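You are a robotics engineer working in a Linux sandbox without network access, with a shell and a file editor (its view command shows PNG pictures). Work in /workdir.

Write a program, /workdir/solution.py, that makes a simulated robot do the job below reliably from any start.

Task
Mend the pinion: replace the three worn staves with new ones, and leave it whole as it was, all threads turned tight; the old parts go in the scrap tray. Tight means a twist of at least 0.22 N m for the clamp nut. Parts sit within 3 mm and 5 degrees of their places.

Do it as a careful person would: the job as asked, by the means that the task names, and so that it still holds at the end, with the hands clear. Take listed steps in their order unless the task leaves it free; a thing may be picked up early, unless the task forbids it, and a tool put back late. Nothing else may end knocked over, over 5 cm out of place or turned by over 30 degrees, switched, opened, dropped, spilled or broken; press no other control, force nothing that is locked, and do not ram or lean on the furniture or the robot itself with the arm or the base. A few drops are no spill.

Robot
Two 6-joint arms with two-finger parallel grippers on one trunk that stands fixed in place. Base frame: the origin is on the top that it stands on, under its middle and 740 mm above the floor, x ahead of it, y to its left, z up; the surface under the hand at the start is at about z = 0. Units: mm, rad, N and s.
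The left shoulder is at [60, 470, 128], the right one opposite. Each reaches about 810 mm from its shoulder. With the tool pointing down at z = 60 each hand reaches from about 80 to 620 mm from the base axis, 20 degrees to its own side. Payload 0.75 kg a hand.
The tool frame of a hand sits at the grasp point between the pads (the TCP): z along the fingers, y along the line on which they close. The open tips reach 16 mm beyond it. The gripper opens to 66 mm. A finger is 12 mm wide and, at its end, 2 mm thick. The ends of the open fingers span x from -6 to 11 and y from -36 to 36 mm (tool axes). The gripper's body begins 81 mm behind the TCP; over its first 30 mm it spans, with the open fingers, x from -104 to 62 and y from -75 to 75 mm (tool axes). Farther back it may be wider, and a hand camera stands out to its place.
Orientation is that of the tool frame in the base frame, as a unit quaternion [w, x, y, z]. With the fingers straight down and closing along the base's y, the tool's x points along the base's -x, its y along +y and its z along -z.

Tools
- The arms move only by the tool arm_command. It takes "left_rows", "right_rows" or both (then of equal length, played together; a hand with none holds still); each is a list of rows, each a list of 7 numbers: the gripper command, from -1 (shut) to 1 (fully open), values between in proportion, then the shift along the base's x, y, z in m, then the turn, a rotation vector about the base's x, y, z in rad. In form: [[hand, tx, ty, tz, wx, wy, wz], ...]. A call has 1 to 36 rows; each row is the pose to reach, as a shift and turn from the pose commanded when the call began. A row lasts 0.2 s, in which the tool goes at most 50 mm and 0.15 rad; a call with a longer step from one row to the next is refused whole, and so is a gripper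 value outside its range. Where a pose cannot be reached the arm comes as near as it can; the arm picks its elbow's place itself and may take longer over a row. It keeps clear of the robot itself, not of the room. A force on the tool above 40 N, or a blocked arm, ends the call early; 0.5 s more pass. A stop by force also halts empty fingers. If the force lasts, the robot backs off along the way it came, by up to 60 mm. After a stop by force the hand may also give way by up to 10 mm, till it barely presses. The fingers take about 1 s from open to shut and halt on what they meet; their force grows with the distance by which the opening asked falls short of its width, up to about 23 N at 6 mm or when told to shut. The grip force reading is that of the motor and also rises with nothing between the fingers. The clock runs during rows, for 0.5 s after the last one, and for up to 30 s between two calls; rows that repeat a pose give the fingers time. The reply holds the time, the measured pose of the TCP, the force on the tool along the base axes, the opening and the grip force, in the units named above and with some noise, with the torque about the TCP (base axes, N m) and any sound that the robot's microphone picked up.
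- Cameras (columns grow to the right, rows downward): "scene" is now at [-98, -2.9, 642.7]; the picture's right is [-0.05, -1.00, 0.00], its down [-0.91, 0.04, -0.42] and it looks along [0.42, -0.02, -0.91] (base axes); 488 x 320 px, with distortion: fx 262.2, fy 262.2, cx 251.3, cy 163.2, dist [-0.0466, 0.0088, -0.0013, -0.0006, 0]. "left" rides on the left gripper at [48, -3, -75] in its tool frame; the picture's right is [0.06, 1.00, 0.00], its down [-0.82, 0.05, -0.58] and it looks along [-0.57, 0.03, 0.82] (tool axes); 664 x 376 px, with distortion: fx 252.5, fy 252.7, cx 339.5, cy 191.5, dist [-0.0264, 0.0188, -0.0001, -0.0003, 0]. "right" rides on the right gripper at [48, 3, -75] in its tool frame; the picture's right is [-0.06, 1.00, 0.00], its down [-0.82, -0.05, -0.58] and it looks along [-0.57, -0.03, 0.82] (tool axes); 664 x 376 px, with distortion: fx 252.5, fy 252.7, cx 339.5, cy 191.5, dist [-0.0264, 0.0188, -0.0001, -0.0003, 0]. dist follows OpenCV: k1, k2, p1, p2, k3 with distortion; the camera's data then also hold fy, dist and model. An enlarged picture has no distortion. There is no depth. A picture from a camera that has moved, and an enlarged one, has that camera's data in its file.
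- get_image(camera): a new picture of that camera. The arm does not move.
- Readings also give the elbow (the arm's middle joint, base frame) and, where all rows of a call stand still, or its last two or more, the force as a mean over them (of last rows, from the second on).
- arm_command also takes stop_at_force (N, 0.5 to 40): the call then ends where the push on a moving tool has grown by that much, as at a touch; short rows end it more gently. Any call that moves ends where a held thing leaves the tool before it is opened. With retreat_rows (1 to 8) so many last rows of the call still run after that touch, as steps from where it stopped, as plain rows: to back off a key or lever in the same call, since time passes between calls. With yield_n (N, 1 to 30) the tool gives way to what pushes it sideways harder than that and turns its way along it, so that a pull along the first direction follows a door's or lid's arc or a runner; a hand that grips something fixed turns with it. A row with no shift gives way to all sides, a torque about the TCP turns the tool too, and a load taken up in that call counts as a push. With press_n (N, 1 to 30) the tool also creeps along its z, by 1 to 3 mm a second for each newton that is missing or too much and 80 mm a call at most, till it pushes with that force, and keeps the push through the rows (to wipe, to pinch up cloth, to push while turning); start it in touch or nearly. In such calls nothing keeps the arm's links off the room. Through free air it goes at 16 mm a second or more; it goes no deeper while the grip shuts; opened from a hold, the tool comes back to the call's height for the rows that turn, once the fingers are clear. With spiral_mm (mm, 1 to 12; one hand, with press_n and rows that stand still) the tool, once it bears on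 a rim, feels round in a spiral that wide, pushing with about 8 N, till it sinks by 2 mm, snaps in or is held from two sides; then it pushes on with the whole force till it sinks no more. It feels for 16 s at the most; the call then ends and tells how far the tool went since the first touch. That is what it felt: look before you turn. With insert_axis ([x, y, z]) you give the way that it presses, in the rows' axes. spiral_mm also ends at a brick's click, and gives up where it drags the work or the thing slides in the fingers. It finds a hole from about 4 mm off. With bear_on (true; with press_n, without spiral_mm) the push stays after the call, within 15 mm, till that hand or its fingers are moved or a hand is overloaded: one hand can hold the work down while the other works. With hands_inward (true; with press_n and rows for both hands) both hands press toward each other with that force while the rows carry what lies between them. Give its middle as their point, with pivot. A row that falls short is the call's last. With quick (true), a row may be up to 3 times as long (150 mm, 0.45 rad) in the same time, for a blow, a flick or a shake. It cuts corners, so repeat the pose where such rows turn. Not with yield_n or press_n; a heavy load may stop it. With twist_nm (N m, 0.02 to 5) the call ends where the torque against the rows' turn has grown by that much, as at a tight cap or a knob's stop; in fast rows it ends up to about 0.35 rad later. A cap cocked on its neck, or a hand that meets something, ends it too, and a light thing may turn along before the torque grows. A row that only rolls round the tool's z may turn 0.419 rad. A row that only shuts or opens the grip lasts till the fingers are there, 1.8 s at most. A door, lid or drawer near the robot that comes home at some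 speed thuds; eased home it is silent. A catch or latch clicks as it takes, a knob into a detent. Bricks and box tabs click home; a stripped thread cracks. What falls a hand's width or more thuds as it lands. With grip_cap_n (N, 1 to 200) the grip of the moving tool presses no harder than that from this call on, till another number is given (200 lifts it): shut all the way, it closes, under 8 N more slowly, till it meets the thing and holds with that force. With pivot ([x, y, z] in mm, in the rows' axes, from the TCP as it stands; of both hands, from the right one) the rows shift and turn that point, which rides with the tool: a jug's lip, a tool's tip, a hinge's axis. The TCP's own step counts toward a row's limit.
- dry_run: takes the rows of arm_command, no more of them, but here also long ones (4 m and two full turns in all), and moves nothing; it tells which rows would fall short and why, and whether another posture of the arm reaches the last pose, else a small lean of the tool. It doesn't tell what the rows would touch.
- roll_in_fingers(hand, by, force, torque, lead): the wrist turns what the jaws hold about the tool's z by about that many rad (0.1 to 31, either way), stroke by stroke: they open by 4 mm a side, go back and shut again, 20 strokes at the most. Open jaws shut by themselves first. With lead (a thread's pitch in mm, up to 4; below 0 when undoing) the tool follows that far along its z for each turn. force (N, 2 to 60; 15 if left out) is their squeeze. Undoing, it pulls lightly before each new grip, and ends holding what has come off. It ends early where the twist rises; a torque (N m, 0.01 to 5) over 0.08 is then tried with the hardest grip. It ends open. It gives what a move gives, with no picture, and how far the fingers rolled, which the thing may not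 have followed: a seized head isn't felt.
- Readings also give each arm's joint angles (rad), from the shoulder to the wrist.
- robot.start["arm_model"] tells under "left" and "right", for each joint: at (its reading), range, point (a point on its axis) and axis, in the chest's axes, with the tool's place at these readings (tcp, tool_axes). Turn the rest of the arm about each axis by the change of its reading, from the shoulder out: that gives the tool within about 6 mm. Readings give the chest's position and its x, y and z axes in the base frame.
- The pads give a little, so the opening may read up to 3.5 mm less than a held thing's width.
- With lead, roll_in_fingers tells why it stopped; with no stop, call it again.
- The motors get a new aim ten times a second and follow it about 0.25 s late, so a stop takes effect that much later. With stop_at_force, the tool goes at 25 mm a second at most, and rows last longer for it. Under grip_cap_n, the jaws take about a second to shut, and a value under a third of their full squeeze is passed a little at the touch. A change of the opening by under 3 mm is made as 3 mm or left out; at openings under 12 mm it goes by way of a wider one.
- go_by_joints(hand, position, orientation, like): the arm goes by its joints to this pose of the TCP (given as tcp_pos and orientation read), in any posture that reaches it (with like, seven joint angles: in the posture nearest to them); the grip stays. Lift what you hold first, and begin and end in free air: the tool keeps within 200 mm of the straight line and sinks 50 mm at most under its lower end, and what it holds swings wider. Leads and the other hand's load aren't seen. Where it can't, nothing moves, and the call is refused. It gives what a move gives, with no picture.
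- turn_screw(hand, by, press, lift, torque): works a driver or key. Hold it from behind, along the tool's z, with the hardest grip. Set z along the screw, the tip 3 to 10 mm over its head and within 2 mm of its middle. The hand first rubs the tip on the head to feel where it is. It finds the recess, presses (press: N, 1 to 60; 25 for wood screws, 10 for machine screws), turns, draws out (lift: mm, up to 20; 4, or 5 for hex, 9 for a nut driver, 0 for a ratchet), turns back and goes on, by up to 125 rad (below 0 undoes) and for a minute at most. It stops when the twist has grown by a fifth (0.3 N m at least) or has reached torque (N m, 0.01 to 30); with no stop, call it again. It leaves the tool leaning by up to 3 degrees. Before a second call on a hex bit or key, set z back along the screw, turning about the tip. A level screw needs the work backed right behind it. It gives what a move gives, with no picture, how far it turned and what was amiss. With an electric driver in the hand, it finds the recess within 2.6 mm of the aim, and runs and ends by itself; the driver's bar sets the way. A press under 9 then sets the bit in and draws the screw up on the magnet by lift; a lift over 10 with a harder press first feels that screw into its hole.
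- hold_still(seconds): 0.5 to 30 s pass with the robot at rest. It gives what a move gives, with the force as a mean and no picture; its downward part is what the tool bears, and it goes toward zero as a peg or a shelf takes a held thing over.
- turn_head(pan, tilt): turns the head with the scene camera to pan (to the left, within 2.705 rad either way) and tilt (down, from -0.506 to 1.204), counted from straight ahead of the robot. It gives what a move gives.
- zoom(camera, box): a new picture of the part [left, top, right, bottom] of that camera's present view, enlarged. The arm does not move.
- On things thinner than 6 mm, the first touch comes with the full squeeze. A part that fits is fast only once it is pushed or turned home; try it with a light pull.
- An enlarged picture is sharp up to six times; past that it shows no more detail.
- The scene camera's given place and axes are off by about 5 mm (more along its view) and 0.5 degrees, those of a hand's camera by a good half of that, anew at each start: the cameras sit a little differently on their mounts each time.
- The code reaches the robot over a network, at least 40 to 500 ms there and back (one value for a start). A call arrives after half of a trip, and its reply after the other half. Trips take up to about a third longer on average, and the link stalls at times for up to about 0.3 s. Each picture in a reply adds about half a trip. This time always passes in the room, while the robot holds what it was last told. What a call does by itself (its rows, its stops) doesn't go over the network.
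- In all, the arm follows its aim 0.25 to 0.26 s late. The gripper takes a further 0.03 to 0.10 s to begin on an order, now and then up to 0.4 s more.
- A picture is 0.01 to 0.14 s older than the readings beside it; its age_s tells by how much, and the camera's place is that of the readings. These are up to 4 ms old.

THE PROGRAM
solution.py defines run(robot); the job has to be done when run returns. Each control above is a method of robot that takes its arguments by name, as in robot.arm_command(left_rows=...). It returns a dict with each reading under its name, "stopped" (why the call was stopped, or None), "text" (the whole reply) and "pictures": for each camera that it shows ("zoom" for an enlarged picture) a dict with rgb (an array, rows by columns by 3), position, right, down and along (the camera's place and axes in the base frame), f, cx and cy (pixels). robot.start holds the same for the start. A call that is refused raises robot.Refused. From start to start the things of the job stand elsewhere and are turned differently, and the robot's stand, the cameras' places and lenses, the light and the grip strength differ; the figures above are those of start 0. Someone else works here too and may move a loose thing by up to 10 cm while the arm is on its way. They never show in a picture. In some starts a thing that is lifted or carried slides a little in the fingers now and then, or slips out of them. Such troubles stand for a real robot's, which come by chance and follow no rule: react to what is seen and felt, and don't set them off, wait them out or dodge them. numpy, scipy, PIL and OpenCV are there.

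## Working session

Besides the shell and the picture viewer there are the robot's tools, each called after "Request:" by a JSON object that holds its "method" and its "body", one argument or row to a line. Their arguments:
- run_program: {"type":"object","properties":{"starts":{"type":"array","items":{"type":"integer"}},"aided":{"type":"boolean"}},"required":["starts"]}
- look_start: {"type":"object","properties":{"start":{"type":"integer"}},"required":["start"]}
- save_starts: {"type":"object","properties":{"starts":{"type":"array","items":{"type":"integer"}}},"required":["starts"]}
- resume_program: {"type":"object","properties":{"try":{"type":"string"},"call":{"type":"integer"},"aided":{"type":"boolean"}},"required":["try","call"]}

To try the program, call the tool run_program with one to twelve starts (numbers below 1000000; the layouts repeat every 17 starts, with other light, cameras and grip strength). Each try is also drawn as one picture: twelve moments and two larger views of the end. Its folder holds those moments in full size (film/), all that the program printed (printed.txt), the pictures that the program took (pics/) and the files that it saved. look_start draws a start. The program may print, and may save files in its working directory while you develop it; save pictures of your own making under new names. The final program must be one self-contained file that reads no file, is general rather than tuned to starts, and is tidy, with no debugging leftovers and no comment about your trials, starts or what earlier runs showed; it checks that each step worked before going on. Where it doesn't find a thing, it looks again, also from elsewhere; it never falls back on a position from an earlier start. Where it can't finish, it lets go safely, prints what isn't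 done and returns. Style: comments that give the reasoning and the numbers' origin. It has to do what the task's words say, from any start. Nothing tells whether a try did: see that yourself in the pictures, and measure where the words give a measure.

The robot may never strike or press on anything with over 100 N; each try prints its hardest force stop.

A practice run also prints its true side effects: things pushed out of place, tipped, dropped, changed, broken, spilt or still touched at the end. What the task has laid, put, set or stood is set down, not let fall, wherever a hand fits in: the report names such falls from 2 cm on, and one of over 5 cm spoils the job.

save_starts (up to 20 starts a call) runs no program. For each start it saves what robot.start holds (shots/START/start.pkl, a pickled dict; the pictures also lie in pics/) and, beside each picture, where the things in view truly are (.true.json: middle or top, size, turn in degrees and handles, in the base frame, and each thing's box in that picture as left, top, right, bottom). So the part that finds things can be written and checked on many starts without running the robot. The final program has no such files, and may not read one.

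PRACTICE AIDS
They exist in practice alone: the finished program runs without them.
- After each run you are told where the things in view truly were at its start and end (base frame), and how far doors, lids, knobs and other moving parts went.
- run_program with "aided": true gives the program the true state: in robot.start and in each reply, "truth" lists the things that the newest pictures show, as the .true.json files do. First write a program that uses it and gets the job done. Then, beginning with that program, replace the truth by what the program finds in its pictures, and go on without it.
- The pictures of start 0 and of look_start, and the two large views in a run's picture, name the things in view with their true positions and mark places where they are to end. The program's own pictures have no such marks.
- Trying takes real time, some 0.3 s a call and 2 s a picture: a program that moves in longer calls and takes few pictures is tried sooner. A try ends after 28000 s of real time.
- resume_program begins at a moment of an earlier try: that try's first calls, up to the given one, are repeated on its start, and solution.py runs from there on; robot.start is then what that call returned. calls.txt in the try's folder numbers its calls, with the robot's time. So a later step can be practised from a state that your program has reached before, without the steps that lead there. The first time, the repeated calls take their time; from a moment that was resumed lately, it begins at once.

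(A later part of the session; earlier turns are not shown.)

```bash
cd /workdir && cat dev/src/25_room.py dev/src/30_arm.py
```

```text
# ---------------------------------------------------------------------------------------------------------------
# The hand's shape, and the room it needs

WIDEST = 66.0                           # the fingers' full opening
PAD_X, TIP_Z = 3.5, 16.0                # the pads' middle lies beside the roll axis; the tips lie beyond the TCP
PADS = np.array([PAD_X, 0.0, TIP_Z / 2])            # the middle of the part of the pads that does the holding


def box(xs, ys, zs):
    return np.array([(x, y, z) for x in xs for y in ys for z in zs], float)


def finger_outline(width):
    """The fingertips' edges in the tool frame, as measured in the hand cameras' pictures."""
    edges = []
    for s in (-1, 1):
        y = s * width / 2
        edges += [line_edge([7, y, TIP_Z], [1, y, TIP_Z], s * Y, RED, 10),
                  line_edge([-1.6, y, 13], [-7.8, y, -24], s * Y, RED, 16),
                  line_edge([9.4, y + s * 2.9, 13], [13.8, y + s * 20.8, -16], -s * Y - Z, RED, 16)]
    edges = np.vstack(edges)
    return edges, np.zeros(len(edges), bool)


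def finger_bodies(width):
    """The fingers as convex bodies in the tool frame, as measured with the other hand's camera."""
    finger = np.vstack([box((-1.5, 9), (0, 2), [TIP_Z]), box((-16, 20), (0, 21), [-24]),
                        box((-27, 29), (6, 26), [-54]), box((-20, 22), (8, 26), [-78])])
    return [finger * [1, s, 1] + [0, s * width / 2, 0] for s in (-1, 1)]


# The gripper's housing with the camera, the fingers' rail, and the wrist.
HAND = [box((-104, 70), (-24, 24), (-74, -130)), box((-40, 40), (-75, 75), (-72, -112)),
        box((-40, 40), (-40, 40), (-112, -240))]


def post_points(posts):
    """Points on the surface of upright cylinders (foot, radius, low, high)."""
    return np.vstack([arc_edge(at_height(foot, z), radius, ANY, 10 + int(radius / 3))[:, 0]
                      for foot, radius, low, high in posts for z in np.arange(high, low, -max(8, radius / 2))])


class Room:
    """Tells how far the hand, or other convex bodies that ride on it, stay from points on what stands about."""

    def __init__(self, bodies, points):
        self.planes, self.points = [ConvexHull(body).equations for body in bodies], points

    def at(self, pos, rot):
        local = (self.points - pos) @ rot
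        return min((local @ planes[:, :3].T + planes[:, 3]).max(1).min() for planes in self.planes)


# ---------------------------------------------------------------------------------------------------------------
# The arms

JOINTS = [0, 1, 3, 4, 5, 6]             # the third of the seven readings belongs to no joint
WRIST = 200.0                           # from the TCP back to the wrist's joint
# Measured by bringing the joints to the same aims from either side, all over the workspace: shoulder and elbow hang
# behind their aims by HANG for each mm of the wrist's lever about them, and each joint sticks within a band that
# widens with that load. Allowing for both brings the hand within about 1 mm of its target instead of 15.
HANG = np.array([0, 4.3, 3.4, 0, 0, 0]) * 1e-5
STICK, STICK_PER_HANG = np.array([5.3, 1.9, 2.0, 1.7, 1.1, 4.8]) * 1e-3, 0.52
MAST_ROOM = 200.0                       # this far from the head's mast the hand can turn and lean any way


class Arm:
    """One arm, steered by its joints. `pos` and `rot` are the TCP's pose as calibrated.

    Of the joints' angles, `joints` are those read, `goal` those wanted, and `aim` those asked for to get them.
    """

    def __init__(self, robot, side):
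        self.robot, self.side = robot, side
        start = robot.start
        model = start['arm_model'][side]
        self.chest = np.array(start['chest position'])
        self.rest, self.points, self.limits = (np.array(model[k], float)[JOINTS] for k in ('at', 'point', 'range'))
        self.axes = unit(np.array(model['axis'])[JOINTS])
        self.rest_pos = np.array(model['tcp'])
        self.rest_rot = Rotation.from_matrix(np.array(model['tool_axes']).T).as_matrix()
        self.shoulder = self.chest + self.points[1]
        self.zeros, self.shift = np.zeros(6), np.zeros(3)       # the joints' and the base's errors
        self.bias = np.zeros(6)                                 # what they hang beyond HANG, as under a load
        self.opening = WIDEST
        self.held = self.left_at = None                         # the pose in the hand of what it holds; where it left it
        self.read(start)
        self.aim, self.goal, self.astray = self.joints, self.joints, True
        self.lens = View(start['pictures'][side])
        self.eye, self.eye_rot = self.in_hand(self.lens.eye, self.lens.rot)
        self.mount = self.eye, self.eye_rot

    # Kinematics

    def chain(self, joints):
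        """The TCP's place and axes at these joint angles, and its Jacobian."""
        rot, pos, points, axes = np.eye(3), self.chest, [], []
        turns = turn(self.axes * (joints - self.rest)[:, None])
        for point, axis, own in zip(self.points, self.axes, turns):
            points.append(pos + rot @ point)
            axes.append(rot @ axis)
            pos, rot = pos + rot @ (point - own @ point), rot @ own
        tcp, axes = pos + rot @ self.rest_pos, np.array(axes)
        return tcp, rot @ self.rest_rot, np.vstack([np.cross(axes, tcp - np.array(points)).T, axes.T])

    def pose(self, joints):
        pos, rot, _ = self.chain(joints + self.zeros)
        return pos + self.shift, rot

    def in_hand(self, pos, rot):
        """A pose in the base frame, told in the tool frame."""
        return self.rot.T @ (pos - self.pos), self.rot.T @ rot

    def in_base(self, pos, rot):
        return self.pos + self.rot @ pos, self.rot @ rot

    def solve(self, pos, rot, near=None, spare=0.0):
        """The joint readings for that pose, elbow up; None if it is out of reach or within `spare` of a limit."""
        if np.linalg.norm(pos - WRIST * rot[:, 2] - self.shoulder) > 620:       # upper arm and forearm together
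            return None
        if near is None:
            swing = bearing(pos - self.shoulder) - bearing(self.points[4] - self.points[1])
            near = np.array([self.rest[0] + wrap(swing) * self.axes[0, 2], 0.2, 1.3, 0.0, 1.5, 0.0])
            left = rot @ self.pose(near)[1].T
            near[5] = bearing(left[:, 0]) * self.chain(near)[2][5, 5]
        joints = near.copy()
        for _ in range(30):
            now, axes, jacobian = self.chain(joints + self.zeros)
            error = np.r_[pos - self.shift - now, rotvec(rot @ axes.T)]
            step = np.linalg.lstsq(jacobian, error, rcond=None)[0]
            joints += step * min(1.0, 0.3 / max(np.abs(step).max(), 1e-12))
            if np.abs(step).max() < 1e-4:
                joints[5] = wrap(joints[5])
                # The elbow is kept 0.3 rad from straight, where the arm would lose its hold on the distance.
                low, high = self.limits[:, 0] + [0, 0, 0.27, 0, 0, 0] + spare, self.limits[:, 1] - spare
                return joints if np.all((low < joints) & (joints < high)) else None
        return None

    def reaches(self, pos, rot, spare=0.1):
        return self.solve(pos, rot, spare=spare) is not None

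    def within_reach(self, pos, rot, about=None):
        """The pose, with the wrist leaning toward the shoulder about the TCP or a given point as far as need be."""
        about = pos if about is None else about
        axis = np.cross(Z, heading(bearing(self.shoulder - pos)))
        for lean in turn(axis * np.arange(0, 0.9, 0.05)[:, None]):
            if self.reaches(about + lean @ (pos - about), lean @ rot, 0.05):
                return about + lean @ (pos - about), lean @ rot
        raise Mishap(f'the {self.side} arm cannot reach {np.round(pos)}')

    def way_up(self, pos, rot, height):
        """Poses that lead from this one straight up to `height`, and there away from the mast."""
        height = max(height, pos[2])
        places = [at_height(pos, z) for z in np.linspace(pos[2], height, 2 + int((height - pos[2]) / 25))[1:]]
        if gap(pos, ORIGIN) < MAST_ROOM:
            places.append(at_height(MAST_ROOM * heading(bearing(pos)), height))
        return [self.within_reach(place, rot) for place in places]

    # Moving

    def read(self, reply):
        """Take a reply's readings. The angles come rounded to 0.1 degree, so the TCP's place refines them."""
        joints = np.array(reply[self.side + '_joint angles'])[JOINTS]
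        tcp, _, jacobian = self.chain(joints)
        lever = jacobian[:3]
        trust = np.eye(3) * (0.15 / 6e-4) ** 2      # the place's noise over the angles' noise
        self.joints = joints + lever.T @ np.linalg.solve(lever @ lever.T + trust, reply[self.side + '_tcp_pos'] - tcp)
        self.pos, self.rot = self.pose(self.joints)
        self.width = reply[self.side + '_width']
        self.torque = np.array(reply[self.side + '_wrist_torque'])
        self.reply = reply

    def aim_for(self, goal, way=0.0):
        """The aim that brings the joints to `goal` when each comes in that way round (1 or -1), or keeps them there."""
        _, axes, jacobian = self.chain(goal)
        hang = HANG * (jacobian[2] - WRIST * np.cross(jacobian[3:].T, axes[:, 2])[:, 2])
        return goal + hang + self.bias + way * (STICK + STICK_PER_HANG * np.abs(hang))

    def play(self, aims, **limits):
        """Send the joints through these aims, one a row."""
        grip = 2 * self.opening / WIDEST - 1
        for first in range(0, len(aims), 36):
            part = aims[first:first + 36]
            pos, rot, _ = self.chain(self.aim)
            rows, twist = [], np.zeros(3)
            for aim in part:
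                there, axes, _ = self.chain(aim)
                short = rotvec(axes @ rot.T)        # past a half turn the vector must go on growing, not flip
                twist = min((short, short - 2 * np.pi * unit(short)), key=lambda v: np.linalg.norm(v - twist))
                rows.append([float(v) for v in (grip, *((there - pos) / 1000), *twist)])
            self.read(self.robot.arm_command(**{self.side + '_rows': rows}, **limits))
            self.aim, stopped = part[-1], self.reply['stopped']
            if stopped:
                # The robot has then set an aim of its own, which is only roughly known until the next `jump`.
                self.aim, self.astray = self.joints if 'measured' in stopped else self.aim_for(self.joints), True
            if stopped or self.held and self.empty():
                self.goal = 2 * self.aim - self.aim_for(self.aim)
                raise Mishap(f'the {self.side} arm was stopped: {stopped or "it lost its hold"}')

    def follow(self, goals, **limits):
        """Lead the joints through these angles. At the end they are left in the middle of their bands."""
        aims, way, mark = [], np.zeros(6), self.goal
        for goal in goals:
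            moved = np.abs(goal - mark) > 5e-4
            way, mark = np.where(moved, np.sign(goal - mark), way), np.where(moved, goal, mark)
            aims.append(self.aim_for(goal, way))
        self.play(aims + aims[-1:] * 2 + [self.aim_for(goals[-1])], **limits)      # the arm trails by over a row
        self.goal = goals[-1]

    def empty(self):
        """Whether the fingers have shut on nothing. The thinnest that they hold, a tenon, reads 10 mm."""
        return self.width < 6

    def jump(self, pos, rot):
        """Let the robot itself bring the hand to a pose in free air; afterwards its aim is known exactly."""
        goal = self.solve(pos, rot)
        aim = self.aim_for(goal)
        there, axes, _ = self.chain(aim)
        quaternion = np.roll(Rotation.from_matrix(axes).as_quat(), 1)
        self.read(self.robot.go_by_joints(hand=self.side, position=there.tolist(), orientation=quaternion.tolist(),
                                          like=np.insert(aim, 2, 0.0).tolist()))
        self.aim, self.goal, self.astray = aim, goal, False

    def target(self):
        """The pose in which the arm would come to rest with nothing in its way."""
        return self.pose(self.goal)

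    def line(self, pos, rot, step=10.0, pivot=ORIGIN):
        """The joint angles that take the point `pivot` (tool frame) straight on to that pose, `step` mm a row."""
        pos0, rot0 = self.target()
        twist = rotvec(rot @ rot0.T)
        a, b = pos0 + rot0 @ pivot, pos + rot @ pivot
        length = max(np.linalg.norm(b - a), np.linalg.norm(pos - pos0))
        count = int(np.ceil(max(length / step, np.linalg.norm(twist) / min(0.1, step / 100), 1e-6)))
        goals = [self.goal]
        for share in np.arange(1, count + 1) / count:
            axes = turn(twist * share) @ rot0
            goals.append(self.solve(a + (b - a) * share - axes @ pivot, axes, goals[-1], -0.05))
            if goals[-1] is None or np.abs(goals[-1] - goals[-2]).max() > 1.0:
                raise Mishap(f'the {self.side} arm cannot reach {np.round(pos)}')
        return goals[1:]

    def glide(self, pos, rot, step=10.0, pivot=ORIGIN):
        self.follow(self.line(pos, rot, step, pivot))

    def swing(self, *poses):
        """Take the TCP briskly through poses in free air. The hand turns as its joints do, which spares their ends."""
        joints, goals = self.goal, []
        for pos, rot in poses:
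            begin, goal = self.pose(joints)[0], self.solve(pos, rot)
            if goal is None:
                raise Mishap(f'the {self.side} arm cannot reach {np.round(pos)}')
            axes = [self.pose(joints + (goal - joints) * s)[1] for s in np.linspace(0, 1, 9)]
            angle = 8 * max(np.linalg.norm(rotvec(b @ a.T)) for a, b in zip(axes, axes[1:]))
            count = int(np.ceil(max(np.linalg.norm(pos - begin) / 28, angle / 0.11, 1e-6)))
            if count > 1:
                goals += goals[-1:] * 2         # or the arm would cut the corner
            for share in np.arange(1, count + 1) / count:
                between = joints + (goal - joints) * share
                goals.append(self.solve(begin + (pos - begin) * share, self.pose(between)[1], between, -0.25))
                if goals[-1] is None:
                    raise Mishap(f'the {self.side} arm finds no way to {np.round(pos)}')
            if count > 1:
                goals += goals[-1:]
            joints = goal
        self.follow(goals)

    def travel(self, pos, rot, height):
        """Up to `height`, across, and down to the pose."""
        up = self.way_up(*self.target(), height)
        if self.astray:
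            self.swing(*up)
            self.jump(*up[-1])
            up = []
        self.swing(*up, *self.way_up(pos, rot, height)[::-1], (pos, rot))

    def place(self, pos, rot, within=1.0, point=ORIGIN, tries=4):
        """Bring the hand to rest in free air, with `point` (tool frame) that near its place.

        Each joint comes in the way round that it will go on when the hand sinks, so what it misses now, which is
        learnt, holds for that move as well.
        """
        for attempt in range(tries):
            goals = self.line(pos, rot)
            sinking = -np.linalg.pinv(self.chain(goals[-1])[2])[:, 2]
            back = 6e-3 * np.where(np.abs(sinking) > 2e-4, np.sign(sinking), [1, 1, 1, -1, 1, 1])
            self.follow([goal - back for goal in goals] + [goals[-1] - back * share for share in (1, 0.5, 0)])
            self.learn((self.goal - self.joints) * (0.6 if attempt else 1.0))   # later misses are mostly chance
            miss = self.pos + self.rot @ point - pos - rot @ point
            if np.linalg.norm(miss * [1, 1, 0.5]) < within:
                break

    def learn(self, bias):
        self.bias, self.goal = self.bias + bias, self.goal - bias

    def lift(self, by, step=10.0):
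        pos, rot = self.target()
        self.glide(pos + by * Z, rot, step)

    def lower(self, pos, rot, step=4.0):
        self.glide(pos, rot, step)
        if self.lag()[2] > 5:
            raise Mishap(f'something is in the way of the {self.side} hand')

    def jiggle(self, radius=1.5):
        """Move round in a small circle, which lets a chamfer that the hand presses on take hold."""
        steps = np.linalg.pinv(self.chain(self.goal)[2])[:, :3]
        self.follow([self.goal + steps @ heading(a) * radius for a in np.arange(13) * np.pi / 4] + [self.goal])

    def roll(self, by, **limits):
        """Turn the hand about its own axis, anticlockwise as seen from above."""
        count = int(np.ceil(abs(by) / 0.3 + 1e-6))
        step = np.eye(6)[5] * by / count * np.sign(self.chain(self.goal)[2][5, 5])
        self.follow([self.goal + step * i for i in (0.3, *range(1, count + 1))], **limits)

    def creep(self, by):
        """Roll by one small step and keep up the push; gives the torque about the vertical."""
        way = np.eye(6)[5] * np.sign(by * self.chain(self.goal)[2][5, 5])
        self.goal = self.goal + way * abs(by)
        self.play([self.aim_for(self.goal, way)])
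        return self.torque[2]

    def twist(self, by, about):
        """Turn the hand that way about the vertical through a point."""
        parts = int(np.ceil(abs(by) / 2))
        for _ in range(parts):
            pos, rot = self.target()
            self.glide(about + turn(by / parts * Z) @ (pos - about), turn(by / parts * Z) @ rot, pivot=rot.T @ (about - pos))

    def lag(self):
        """How far the hand is held off its target; each mm stands for about 2.5 N."""
        return self.pos - self.target()[0]

    def ease(self):
        """Take off the push against whatever bears the hand."""
        self.lift(self.lag()[2] - 1.0, 2.0)

    def touch(self, most):
        """Sink by up to `most` mm until something bears the hand, then take the weight off again."""
        free = self.lag()[2]
        for _ in range(int(most / 2.5)):
            self.lift(-2.5, 1.25)
            if self.lag()[2] - free > 4.0:      # more than the joints' sticking can account for
                self.ease()
                return True
        return False

    def wait(self, seconds):
        self.read(self.robot.hold_still(seconds=seconds))

    def fingers(self, opening):
        """Open or shut the fingers in place; 0 grips with the full force."""
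        if self.held:
            self.learn(-self.bias)      # the load is gone
            self.left_at = self.in_base(*self.held)[0]
        self.opening, self.held = opening, None
        self.play([self.aim] * (3 + int(abs(opening - self.width) / 12)))       # some 13 mm a row, begun late

    def seize(self, pos, rot, width):
        """Shut the fingers on a thing of that width which has this pose."""
        self.fingers(0)
        if abs(self.width - width) > 3:
            raise Mishap(f'the fingers shut to {self.width:.0f} mm, not to {width:.0f}')
        pos, rot = self.in_hand(pos, rot)
        self.held = pos * [1, 0, 1], rot        # the pads have centred it

    def holding_at(self, place, rot):
        """The tool's pose, close to the axes `rot`, in which the held thing stands upright at `place`."""
        return with_point_at(place, upright(rot @ self.held[1][:, 2]) @ rot, self.held[0])

    # Looking

    def look(self, around=None, zoom=2.5):
        """A picture from the hand's camera, enlarged about a point if one is given, with the fingers masked."""
        camera = self.in_base(self.eye, self.eye_rot)
        if around is None:
            picture = self.robot.get_image(camera=self.side)['pictures'][self.side]
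        else:
            part = self.lens.placed(*camera).box(around, zoom)
            picture = self.robot.zoom(camera=self.side, box=part)['pictures']['zoom']
        view = View(picture).placed(*camera)
        for body in finger_bodies(self.width):
            view.hide(self.pos + body @ self.rot.T, view.focal[0] / 80)
        return view

    def see_held(self, view, shape):
        """Find how the held thing lies now. It can only have slid along the pads, or swivelled between them."""
        pos, rot = self.held
        point = rot.T @ (PADS - pos)
        fit = locate(view.placed(self.eye, self.eye_rot), about(shape, point), PADS, rot, [2, 1, 3, 0.02, 0.04, 0.02],
                     12, np.arange(-8, 9) * 0.03, Y, (X, Z))
        if fit.share < SEEN:
            raise Mishap('the part does not show in the hand')
        self.held = fit.pos - fit.rot @ point, fit.rot

    def find_fingers(self):
        """Find where the camera truly sits on the hand (up to 7 mm from its given place) from the fingertips."""
        def shape(eye):
            return finger_outline(self.width)
        reply = self.robot.zoom(camera=self.side, box=self.lens.placed(*self.mount).box(10 * Z, 1.7))
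        view = View(reply['pictures']['zoom']).placed(*self.mount)
        fit = max((locate(view, shape, view.rot[:, 2] * depth, LEVEL, [4, 4, 4] + [0.003] * 3, 12, across=view.rot.T)
                   for depth in (-5, 0, 5)), key=lambda fit: fit.count)
        if fit.share < 0.7:
            return False
        self.mount = self.eye, self.eye_rot = fit.rot.T @ (view.eye - fit.pos), fit.rot.T @ view.rot
        return True

    def calibrate(self, sightings, pos, rot):
        """Solve the arm's errors from sightings of a thing that truly has the pose (pos, rot).

        A sighting holds the joints' readings and the thing's pose in the camera's frame. Unknown are the joints'
        zeros, a shift of the base that takes up the scene camera's error, and what is left of the hand camera's.
        Returns the largest miss that remains, in mm.
        """
        # How large each of these errors runs: the wrist's joints are the worst.
        usual = np.r_[0.02, 0.01, 0.012, 0.04, 0.04, 0.04, 5, 5, 0.7, [0.4] * 3, [0.004] * 3]
        noise = np.r_[[0.35] * 3, [0.003] * 3]

        def take(errors):
            self.zeros, self.shift = errors[:6], errors[6:9]
            self.eye, self.eye_rot = self.mount[0] + errors[9:12], turn(errors[12:]) @ self.mount[1]
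            misses = []
            for joints, seen_pos, seen_rot in sightings:
                tcp, axes = self.pose(joints)
                misses.append(np.r_[tcp + axes @ (self.eye + self.eye_rot @ seen_pos) - pos,
                                    rotvec(axes @ self.eye_rot @ seen_rot @ rot.T)])
            return np.array(misses)

        solved = least_squares(lambda e: np.r_[(take(e * usual) / noise).ravel(), e], np.zeros(15)).x * usual
        worst = np.linalg.norm(take(solved)[:, :3], axis=1).max()
        self.read(self.reply)
        return worst
```

```bash
cd /workdir && cat dev/src/40_bench.py dev/src/50_clamp.py
```

```text
# ---------------------------------------------------------------------------------------------------------------
# The bench as a whole: what stands where, and which arm is out

CLEAR_Z = 215.0                         # the TCP's height at which fingers, nut and disc pass over the pinion
CARRY_Z = 275.0                         # and that at which a stave's lower tip does
HEAD_POSES = [(0.0, 1.05), (0.4, 0.95), (-0.4, 0.95), (0.0, 0.7)]       # pan and tilt; the first takes in the bench


class Bench:
    """Finds the pinion, and calibrates both arms on it. `centre` and `axes` are the pose of the pinion's foot."""

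    def __init__(self, robot):
        self.robot = robot
        self.arms = [Arm(robot, side) for side in ('left', 'right')]
        self.out = None         # the arm that is at work; the other is parked
        self.head = self.first = None       # the head's pose, and the picture of the bench as it was at first

    def nearest(self, place):
        return min(self.arms, key=lambda arm: gap(arm.shoulder, place))

    @staticmethod
    def parked(arm):
        """High and to the arm's own side, where it hides nothing from the scene camera."""
        pos = np.array([290.0, np.sign(arm.shoulder[1]) * 400, 320.0])
        return pos, hand_axes(bearing(arm.shoulder - pos))

    def use(self, arm):
        """Make room for this arm, or with None park both."""
        if self.out not in (None, arm):
            self.out.travel(*self.parked(self.out), CARRY_Z if self.out.held else CLEAR_Z)
        self.out = arm
        return arm

    def overviews(self):
        """Pictures of the bench with the arms out of the way, from one pose of the head after another."""
        self.use(None)
        for pose in HEAD_POSES:
            if pose != self.head:
                self.robot.turn_head(pan=pose[0], tilt=pose[1])
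                self.head = pose
            view = View(self.robot.get_image(camera='scene')['pictures']['scene'])
            self.first = self.first or view
            yield view

    def survey(self):
        for arm in self.arms:
            pos, rot = self.parked(arm)
            arm.jump(pos, rot)
            # Dark things behind the fingers can spoil their outline, so another background is tried if need be.
            for side in (0.0, 1.0, -1.0):
                arm.swing((pos, turn(side * Z) @ rot))
                if arm.find_fingers():
                    break
            else:
                raise Trouble(f'the {arm.side} camera does not see its fingers')
        self.find_pinion()
        for arm in sorted(self.arms, key=lambda arm: -gap(arm.shoulder, self.centre)):
            self.calibrate(self.use(arm))

    def find_pinion(self):
        """The ring of dark holes in the top disc is like nothing else on the bench."""
        for view in self.overviews():
            plan = Plan(view, (280, 0), (260, 400), DISC_Z + DISC_THICK)
            for _, place, angle in plan.match(plan.dark_spots(), holes_stamp, 68, np.radians(np.arange(0, 45, 5)), 2):
                close = View(self.robot.zoom(camera='scene', box=view.box(place, 3))['pictures']['zoom'])
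                fit = locate(close, disc_shape, at_height(place, DISC_Z), LEVEL, [5, 5, 5, 0.01, 0.01, 0.1], 20,
                             angle + np.array([-0.1, 0, 0.1]))
                if fit.share > SEEN:
                    self.centre = at_height(close.on_level(close.pixels(fit.pos), DISC_Z), 0)
                    self.axes = turn(wrap(yaw_of(fit.rot), np.pi / 4) * Z)
                    return
        raise Trouble('the pinion was not found')

    def calibrate(self, arm):
        """Look at the top disc from several sides and leans; four such views tell the arm's errors apart."""
        disc, home, sightings = self.centre + DISC_Z * Z, bearing(arm.shoulder - self.centre), []
        for side, lean, z in ((0, 0, 235), (1.2, 0, 215), (-1.2, 0, 215), (0, 0.4, 210), (0.6, 0.2, 225), (-0.6, 0.2, 225)):
            pos = at_height(disc + heading(home + side) * (35 + 120 * lean), z)
            arm.travel(*arm.within_reach(pos, hand_axes(home + side, lean), disc), CLEAR_Z)
            view = arm.look()
            # Before the first sighting the hand may be 6 degrees and 30 mm from where it is read.
            fit = locate(view, disc_shape, disc, self.axes, [10, 10, 10, 0.1, 0.1, 0.1], 15 if sightings else 35,
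                         np.array([-0.1, 0, 0.1]))
            if fit.share > SEEN:
                sightings.append((arm.joints, view.rot.T @ (fit.pos - view.eye), view.rot.T @ fit.rot))
                if arm.calibrate(sightings, disc, self.axes) < 1.5 and len(sightings) >= 4:
                    return
        raise Trouble(f'the {arm.side} arm could not be calibrated')

    def plan(self, view, z):
        """A plan of the bench at the level z, with the robot and the pinion left out."""
        plan = Plan(view, (300, 0), (380, 480), z, 3.0)
        for place, radius in [(self.centre, 95), (ORIGIN, 70)] + [(arm.shoulder, 100) for arm in self.arms]:
            plan.leave_out(place, radius)
        return plan

    def changes(self, plan):
        """From 0 to 1, how much each cell of a plan has changed since the job began."""
        uv = self.first.pixels(plan.points)
        change = np.abs(np.log(sample(self.first.soft, uv)) - plan.logs).max(2)
        return np.clip((change - 0.1) / 0.15, 0, 1) * sample(self.first.clear, uv)      # grain stays under 0.1

    def find_oblong(self, name, size, z):
        """The rough place and yaw of the rack or the tray, told by the size of its patch on the wood."""
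        for view in self.overviews():
            plan = self.plan(view, z)
            score, place, yaw = plan.match(plan.unlike_wood(), block(*size, 22), 135, np.radians(np.arange(0, 180, 5)))[0]
            if score > 0.42:
                return at_height(place, 0), yaw
        raise Trouble(f'the {name} was not found')

    def likely_places(self, last, feature, stamp, size, z, taken=()):
        """Where a loose thing may be: where it was last, then what looks like it in the scene camera.

        feature(plan) is what the stamp is matched with; `taken` are the (place, radius) of other things.
        """
        yield last
        tried = []
        for view in self.overviews():
            plan = self.plan(view, z)
            for place, radius in taken:
                plan.leave_out(place, radius)
            found = plan.match(feature(plan), stamp, size, np.radians(np.arange(0, 180, 7.5)), 6)
            for score, place, _ in sorted(found, key=lambda match: gap(match[1], last) / 1000 - match[0])[:3]:
                if score > 0.2 and all(gap(place, other) > 15 for other in tried):
                    tried.append(place)
                    yield at_height(place, 0)

    def free_spots(self, radius, taken=()):
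        """Bare places on the bench for a thing of that radius, the roomiest and nearest to the pinion first."""
        plan = self.plan(next(self.overviews()), 0)
        for place, size in [(self.centre, 105), *taken]:
            plan.leave_out(place, size)
        things = np.maximum(plan.unlike_wood(), self.changes(plan)) > 0.35
        bare = plan.known & ~ndimage.binary_opening(things, np.ones((3, 3)))        # seams and grain are thin
        room = ndimage.distance_transform_edt(np.pad(bare, 1))[1:-1, 1:-1] * plan.step - radius
        places, room = plan.points[::3, ::3].reshape(-1, 3), room[::3, ::3].ravel()
        worth = np.minimum(room, 50) - 0.1 * np.linalg.norm(places - self.centre, axis=1)
        # Only the bench between the arms' bases is known to be level with them.
        return [places[i] for i in np.argsort(-worth)
                if room[i] > 10 and places[i, 0] > 60 and abs(places[i, 1]) < 420 and gap(places[i], ORIGIN) > 170 and
                all(gap(places[i], arm.shoulder) > 200 for arm in self.arms)]

    def free_spot(self, arm, radius, taken=()):
        for place in self.free_spots(radius, taken):
            if self.in_reach(arm, place + 150 * Z):
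                return place
        raise Trouble('there is no free place on the bench')

    def in_reach(self, arm, place):
        """Whether the arm can take a thing there from straight above."""
        return arm.reaches(place + 60 * Z, hand_axes(self.facing(arm, place)), 0.05)

    @staticmethod
    def facing(arm, place):
        """The best side for the camera: toward the shoulder spares the wrist's ends, toward the mast the hand's back."""
        home = bearing(arm.shoulder - place)
        return home + np.clip(wrap(bearing(-place) - home) / 2, -0.7, 0.7)

    def look_down(self, arm, place, side, distance, zoom=None, height=CLEAR_Z, lean=0.0):
        """Look at a place from that far above. The fingers leave the view clear about 18 degrees off their line."""
        rot = hand_axes(side, lean)
        pos = place - rot @ (arm.eye * [1, 0, 1] + distance * np.array([-0.32, 0, 1]))
        self.use(arm).travel(*arm.within_reach(pos, rot, place), height)
        return arm.look(place, zoom) if zoom else arm.look()

    def standing(self, arm):
        """What stands fixed about an arm, as posts: the mast, with a margin, and its own base."""
        return [(ORIGIN, 42.0, 60.0, 450.0), (ORIGIN, 60.0, 0.0, 120.0), (arm.shoulder, 80.0, 0.0, 200.0)]


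# ---------------------------------------------------------------------------------------------------------------
# The nut and the top disc

NUT_HELD = np.array([0.7, 0.0, 21.0])   # the nut's base in the tool frame when the pads hold its wings' tips
HUB_HELD = np.array([PAD_X, 0.0, 36.0])             # the disc's underside when they hold its hub
NUT_WIDTH, HUB_WIDTH = 53.0, 41.2       # the opening as read with each
NUT_LOOSE_Z = 162.0                     # where the nut's base rests on the stud before the thread takes
# The grip on the wings' tips slips at 0.3 N m, and creeps even under less. So on its thread the nut is turned by the
# fingers standing as a fork astride its cone: they meet the wings' faces 0.95 rad from crosswise.
FORK, FORK_PLAY = 34.0, 0.95
FORK_OVER = np.array([0.7, 0.0, 25.0])              # the nut's base in the tool frame then
STROKE = 1.9                            # the wrist turns this far either side of its middle bearing
TIGHT = 0.45                            # N m; twice what is asked, as the wrist's friction blurs readings by 0.1


def next_from(begin, angle, way):
    """The first bearing from `begin` on, going that way round, which equals `angle` but for half turns."""
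    return begin + way * ((way * (angle - begin)) % np.pi)


class Clamp:
    """Takes the nut and the top disc off and puts them back, with the arm that is nearer."""

    def __init__(self, bench):
        self.bench = bench
        self.arm = bench.nearest(bench.centre)
        self.side = bench.facing(self.arm, bench.centre)        # strokes of the wrist lie evenly about this bearing
        self.nut = bench.centre + NUT_Z * Z         # where each was last seen or put
        self.disc = bench.centre + DISC_Z * Z
        self.wings = self.nut_home = self.disc_home = None
        self.disc_spot = bench.free_spot(self.arm, DISC_R)

    def see_nut(self, place):
        view = self.bench.look_down(self.arm, place + 12 * Z, self.bench.facing(self.arm, place), 130, 2.0)
        fit = locate(view, nut_shape, place, LEVEL, [3, 3, 3, 0.01, 0.01, 0.1], 22, np.radians(np.arange(0, 180, 10)))
        if fit.share > SEEN:
            self.nut, self.wings = fit.pos, yaw_of(fit.rot)
            return fit

    def see_disc(self, place):
        view = self.bench.look_down(self.arm, place + DISC_THICK * Z, self.bench.facing(self.arm, place), 190)
        fit = locate(view, bare_disc_shape, place, LEVEL, [3, 3, 4, 0.03, 0.03, 0.1], 25, np.radians(np.arange(0, 90, 5)))
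        if fit.share > SEEN:
            fit.rot = fit.rot @ turn(blind_hole(view, fit.pos, fit.rot) // 2 * np.pi / 2 * Z)
            self.disc = fit.pos
            return fit

    def find_nut(self):
        for place in self.bench.likely_places(self.nut, self.bench.changes, block(34, 34, 25), 50, 10):
            if self.bench.in_reach(self.arm, place) and (fit := self.see_nut(place)):
                return fit
        raise Trouble('the nut was not found')

    def find_disc(self):
        for place in self.bench.likely_places(self.disc, Plan.dark_spots, holes_stamp, 68, DISC_THICK):
            if self.bench.in_reach(self.arm, place) and (fit := self.see_disc(place)):
                return fit
        raise Trouble('the top disc was not found')

    def come_down(self, place, side, point):
        """Bring the open hand down over a thing, so that its `place` comes to lie at `point` in the tool frame."""
        pos, rot = with_point_at(place, hand_axes(side), point)
        self.arm.opening = WIDEST
        self.arm.travel(pos + 30 * Z, rot, pos[2] + 30)
        self.arm.place(pos + 28 * Z, rot)
        self.arm.lower(pos, rot)

    def set_down(self, spot):
        """Carry what the hand holds to the spot, feel for the bench and let go. Gives the thing's place."""
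        arm = self.arm
        pos, rot = arm.holding_at(spot + 30 * Z, hand_axes(self.bench.facing(arm, spot)))
        arm.travel(pos, rot, CLEAR_Z)
        arm.place(pos, rot, tries=1)
        arm.lower(pos - 20 * Z, rot)
        if not arm.touch(30):
            raise Mishap('the bench was not felt')
        place = at_height(arm.in_base(*arm.held)[0], 0)
        arm.fingers(WIDEST)
        arm.lift(40)
        return place

    # The thread. A `way` of 1 undoes the nut, one of -1 does it up.

    def stand_fork(self, way):
        """Stand the fingers across the wings, with 0.55 rad of the play left; gives the angle of the stroke."""
        arm = self.arm
        side = next_from(self.side - way * (STROKE + 0.1), self.wings + way * (FORK_PLAY - 0.55), way)
        pos, rot = with_point_at(self.nut, hand_axes(side), FORK_OVER)
        if np.linalg.norm(arm.pos - pos) > 10:
            self.come_down(self.nut, side, FORK_OVER)
        else:
            arm.roll(side - self.side - wrap(yaw_of(arm.target()[1]) - self.side))
            if np.linalg.norm(arm.pos - pos) > 1.8:
                arm.place(pos, rot, 1.2)
        arm.fingers(FORK)
        return self.side + way * STROKE - side

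    def end_stroke(self, stroke):
        """Open the fork, and reckon where its stroke has left the nut."""
        turned = stroke - np.sign(stroke) * 0.55
        self.wings, self.nut = self.wings + turned, self.nut + turned / (2 * np.pi) * PITCH * Z
        self.arm.fingers(WIDEST)

    def spin(self, way, height):
        """Run the nut along its thread till it has passed that height. The limit on the twist is only a guard."""
        while way * (height - self.nut[2]) > 0:
            stroke = self.stand_fork(way)
            self.arm.roll(stroke, twist_nm=TIGHT if way < 0 else 2 * TIGHT)
            self.end_stroke(stroke)

    def grip_nut(self, begin, way):
        """Grip the wings' tips, at the hand's first bearing from `begin` on that suits them; gives that bearing."""
        side = next_from(begin, self.wings + np.pi / 2, way)
        self.come_down(self.nut, side, NUT_HELD)
        self.arm.seize(self.nut, turn(self.wings * Z), NUT_WIDTH)
        return side

    def comes_along(self, side, way):
        """Turn the held nut to the stroke's end and pull with some 12 N; if its thread holds, let go of it."""
        arm = self.arm
        arm.twist(self.side + way * STROKE - side, self.nut)
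        before = arm.pos[2]
        arm.lift(5.5 + arm.lag()[2], 2.0)
        if arm.pos[2] - before > 3:
            return True
        arm.lift(arm.lag()[2], 2.0)
        arm.fingers(WIDEST)
        return False

    def nut_off(self):
        arm = self.arm
        spot = self.bench.free_spot(arm, 35, [(self.disc_spot, 100)])
        if not arm.held:
            if self.find_nut().pos[2] < DISC_Z:
                return
            self.nut_home = self.nut_home or self.nut[2]
            self.spin(1, self.nut_home + 8)         # the thread ends some 10 mm up
            for _ in range(8):
                self.find_nut()
                if self.comes_along(self.grip_nut(self.side - STROKE, 1), 1):
                    break
            else:
                raise Trouble('the nut does not come off')
            arm.lift(25)
        self.nut = self.set_down(spot)

    def onto_stud(self):
        """Set the held nut on the stud and press lightly; gives the hand's bearing."""
        arm, side = self.arm, self.side + np.pi - STROKE
        stud, rot = self.disc_home[0] - DISC_Z * Z, hand_axes(side)
        arm.travel(*arm.holding_at(stud + (STUD_Z + 16) * Z, rot), CLEAR_Z)
        arm.see_held(arm.look(arm.pos - 10 * Z, 2.0), nut_shape)
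        arm.place(*arm.holding_at(stud + (STUD_Z + 8) * Z, rot), 0.7, arm.held[0], 6)
        self.nut = stud + NUT_LOOSE_Z * Z
        arm.glide(*arm.holding_at(self.nut - 3 * Z, rot), 2)
        arm.jiggle(1.0)                 # the stud's tip centres the nut
        return side

    def nut_on(self):
        """Start the nut on the stud, and run it down to within a turn and a half of its seat."""
        arm = self.arm
        if not arm.held and self.find_nut().pos[2] < DISC_Z:
            self.grip_nut(self.bench.facing(arm, self.nut) - np.pi / 2, 1)
        if arm.held or self.nut[2] > self.nut_home + 8:
            if self.comes_along(self.onto_stud() if arm.held else self.grip_nut(self.side + STROKE, -1), -1):
                raise Mishap('the thread did not take')
            self.find_nut()
        self.spin(-1, self.nut_home + 2.5)

    def tighten(self):
        arm = self.arm
        self.find_nut()
        for _ in range(8):
            stroke = self.stand_fork(-1)
            # The first steps only take up the play, so they tell the wrist's own friction.
            friction, twist, turned = np.mean([arm.creep(-0.06) for _ in range(4)]), 0.0, -0.24
            while turned > stroke:
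                step = -0.08 if twist < 0.17 else -0.025        # on its seat the twist grows by up to 9 N m a rad
                twist, turned = arm.creep(step) - friction, turned + step
                if twist > TIGHT:
                    arm.roll(0.4)
                    arm.fingers(WIDEST)
                    if self.find_nut().pos[2] > self.nut_home + 2.5:
                        raise Trouble('the nut is tight before it is home')
                    return
            self.end_stroke(turned)
        raise Trouble('the nut does not get tight')

    # The disc

    def disc_off(self):
        arm = self.arm
        if not arm.held:
            fit = self.find_disc()
            if fit.pos[2] < SEAT_Z:
                return
            self.disc_home = self.disc_home or (fit.pos, turn(yaw_of(fit.rot) * Z))
            self.come_down(fit.pos, self.side, HUB_HELD)
            arm.seize(fit.pos, fit.rot, HUB_WIDTH)
            arm.lift(20, 2.5)
            arm.lift(CLEAR_Z + 5 - arm.pos[2], 5)
        self.disc = self.set_down(self.disc_spot)

    def disc_on(self):
        arm, (home, axes) = self.arm, self.disc_home
        if not arm.held:
            fit = self.find_disc()
            # The turn that the disc needs is shared out between the hand's bearings here and over the pinion.
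            here, there = self.bench.facing(arm, fit.pos), self.side + wrap(yaw_of(fit.rot) - yaw_of(axes))
            self.come_down(fit.pos, here + wrap(there - here) / 2, HUB_HELD)
            arm.seize(fit.pos, fit.rot, HUB_WIDTH)

        def over(height):
            return with_point_at(home + height * Z, axes @ arm.held[1].T, arm.held[0])
        arm.travel(*over(STUD_Z + 16 - DISC_Z), CLEAR_Z)
        arm.see_held(arm.look(), bare_disc_shape)
        # The square hole has 6 mm of room about the stud, so the disc is lined up once more just above the arbor.
        arm.place(*over(STUD_Z + 10 - DISC_Z), 1.5, arm.held[0])
        arm.place(*over(44), 0.7, arm.held[0], 6)
        # First the arbor's taper and then the tenons' chamfers lead it, each over some 2.5 mm sideways.
        for height in (28, 14, 4, -4):
            arm.glide(*over(height), 2.5)
            if arm.lag()[2] > 3.5 - min(height, 0):
                arm.jiggle()
            if arm.lag()[2] > 4.5 - min(height, 0):
                raise Mishap('the top disc does not go down')
        arm.ease()
        arm.fingers(WIDEST)
        arm.lift(40)
        fit = self.see_disc(home)
        if not fit or np.linalg.norm(fit.pos - home) > 2.5 or np.linalg.norm(rotvec(fit.rot @ axes.T)) > 0.05:
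            raise Mishap('the top disc does not sit as it did')
```

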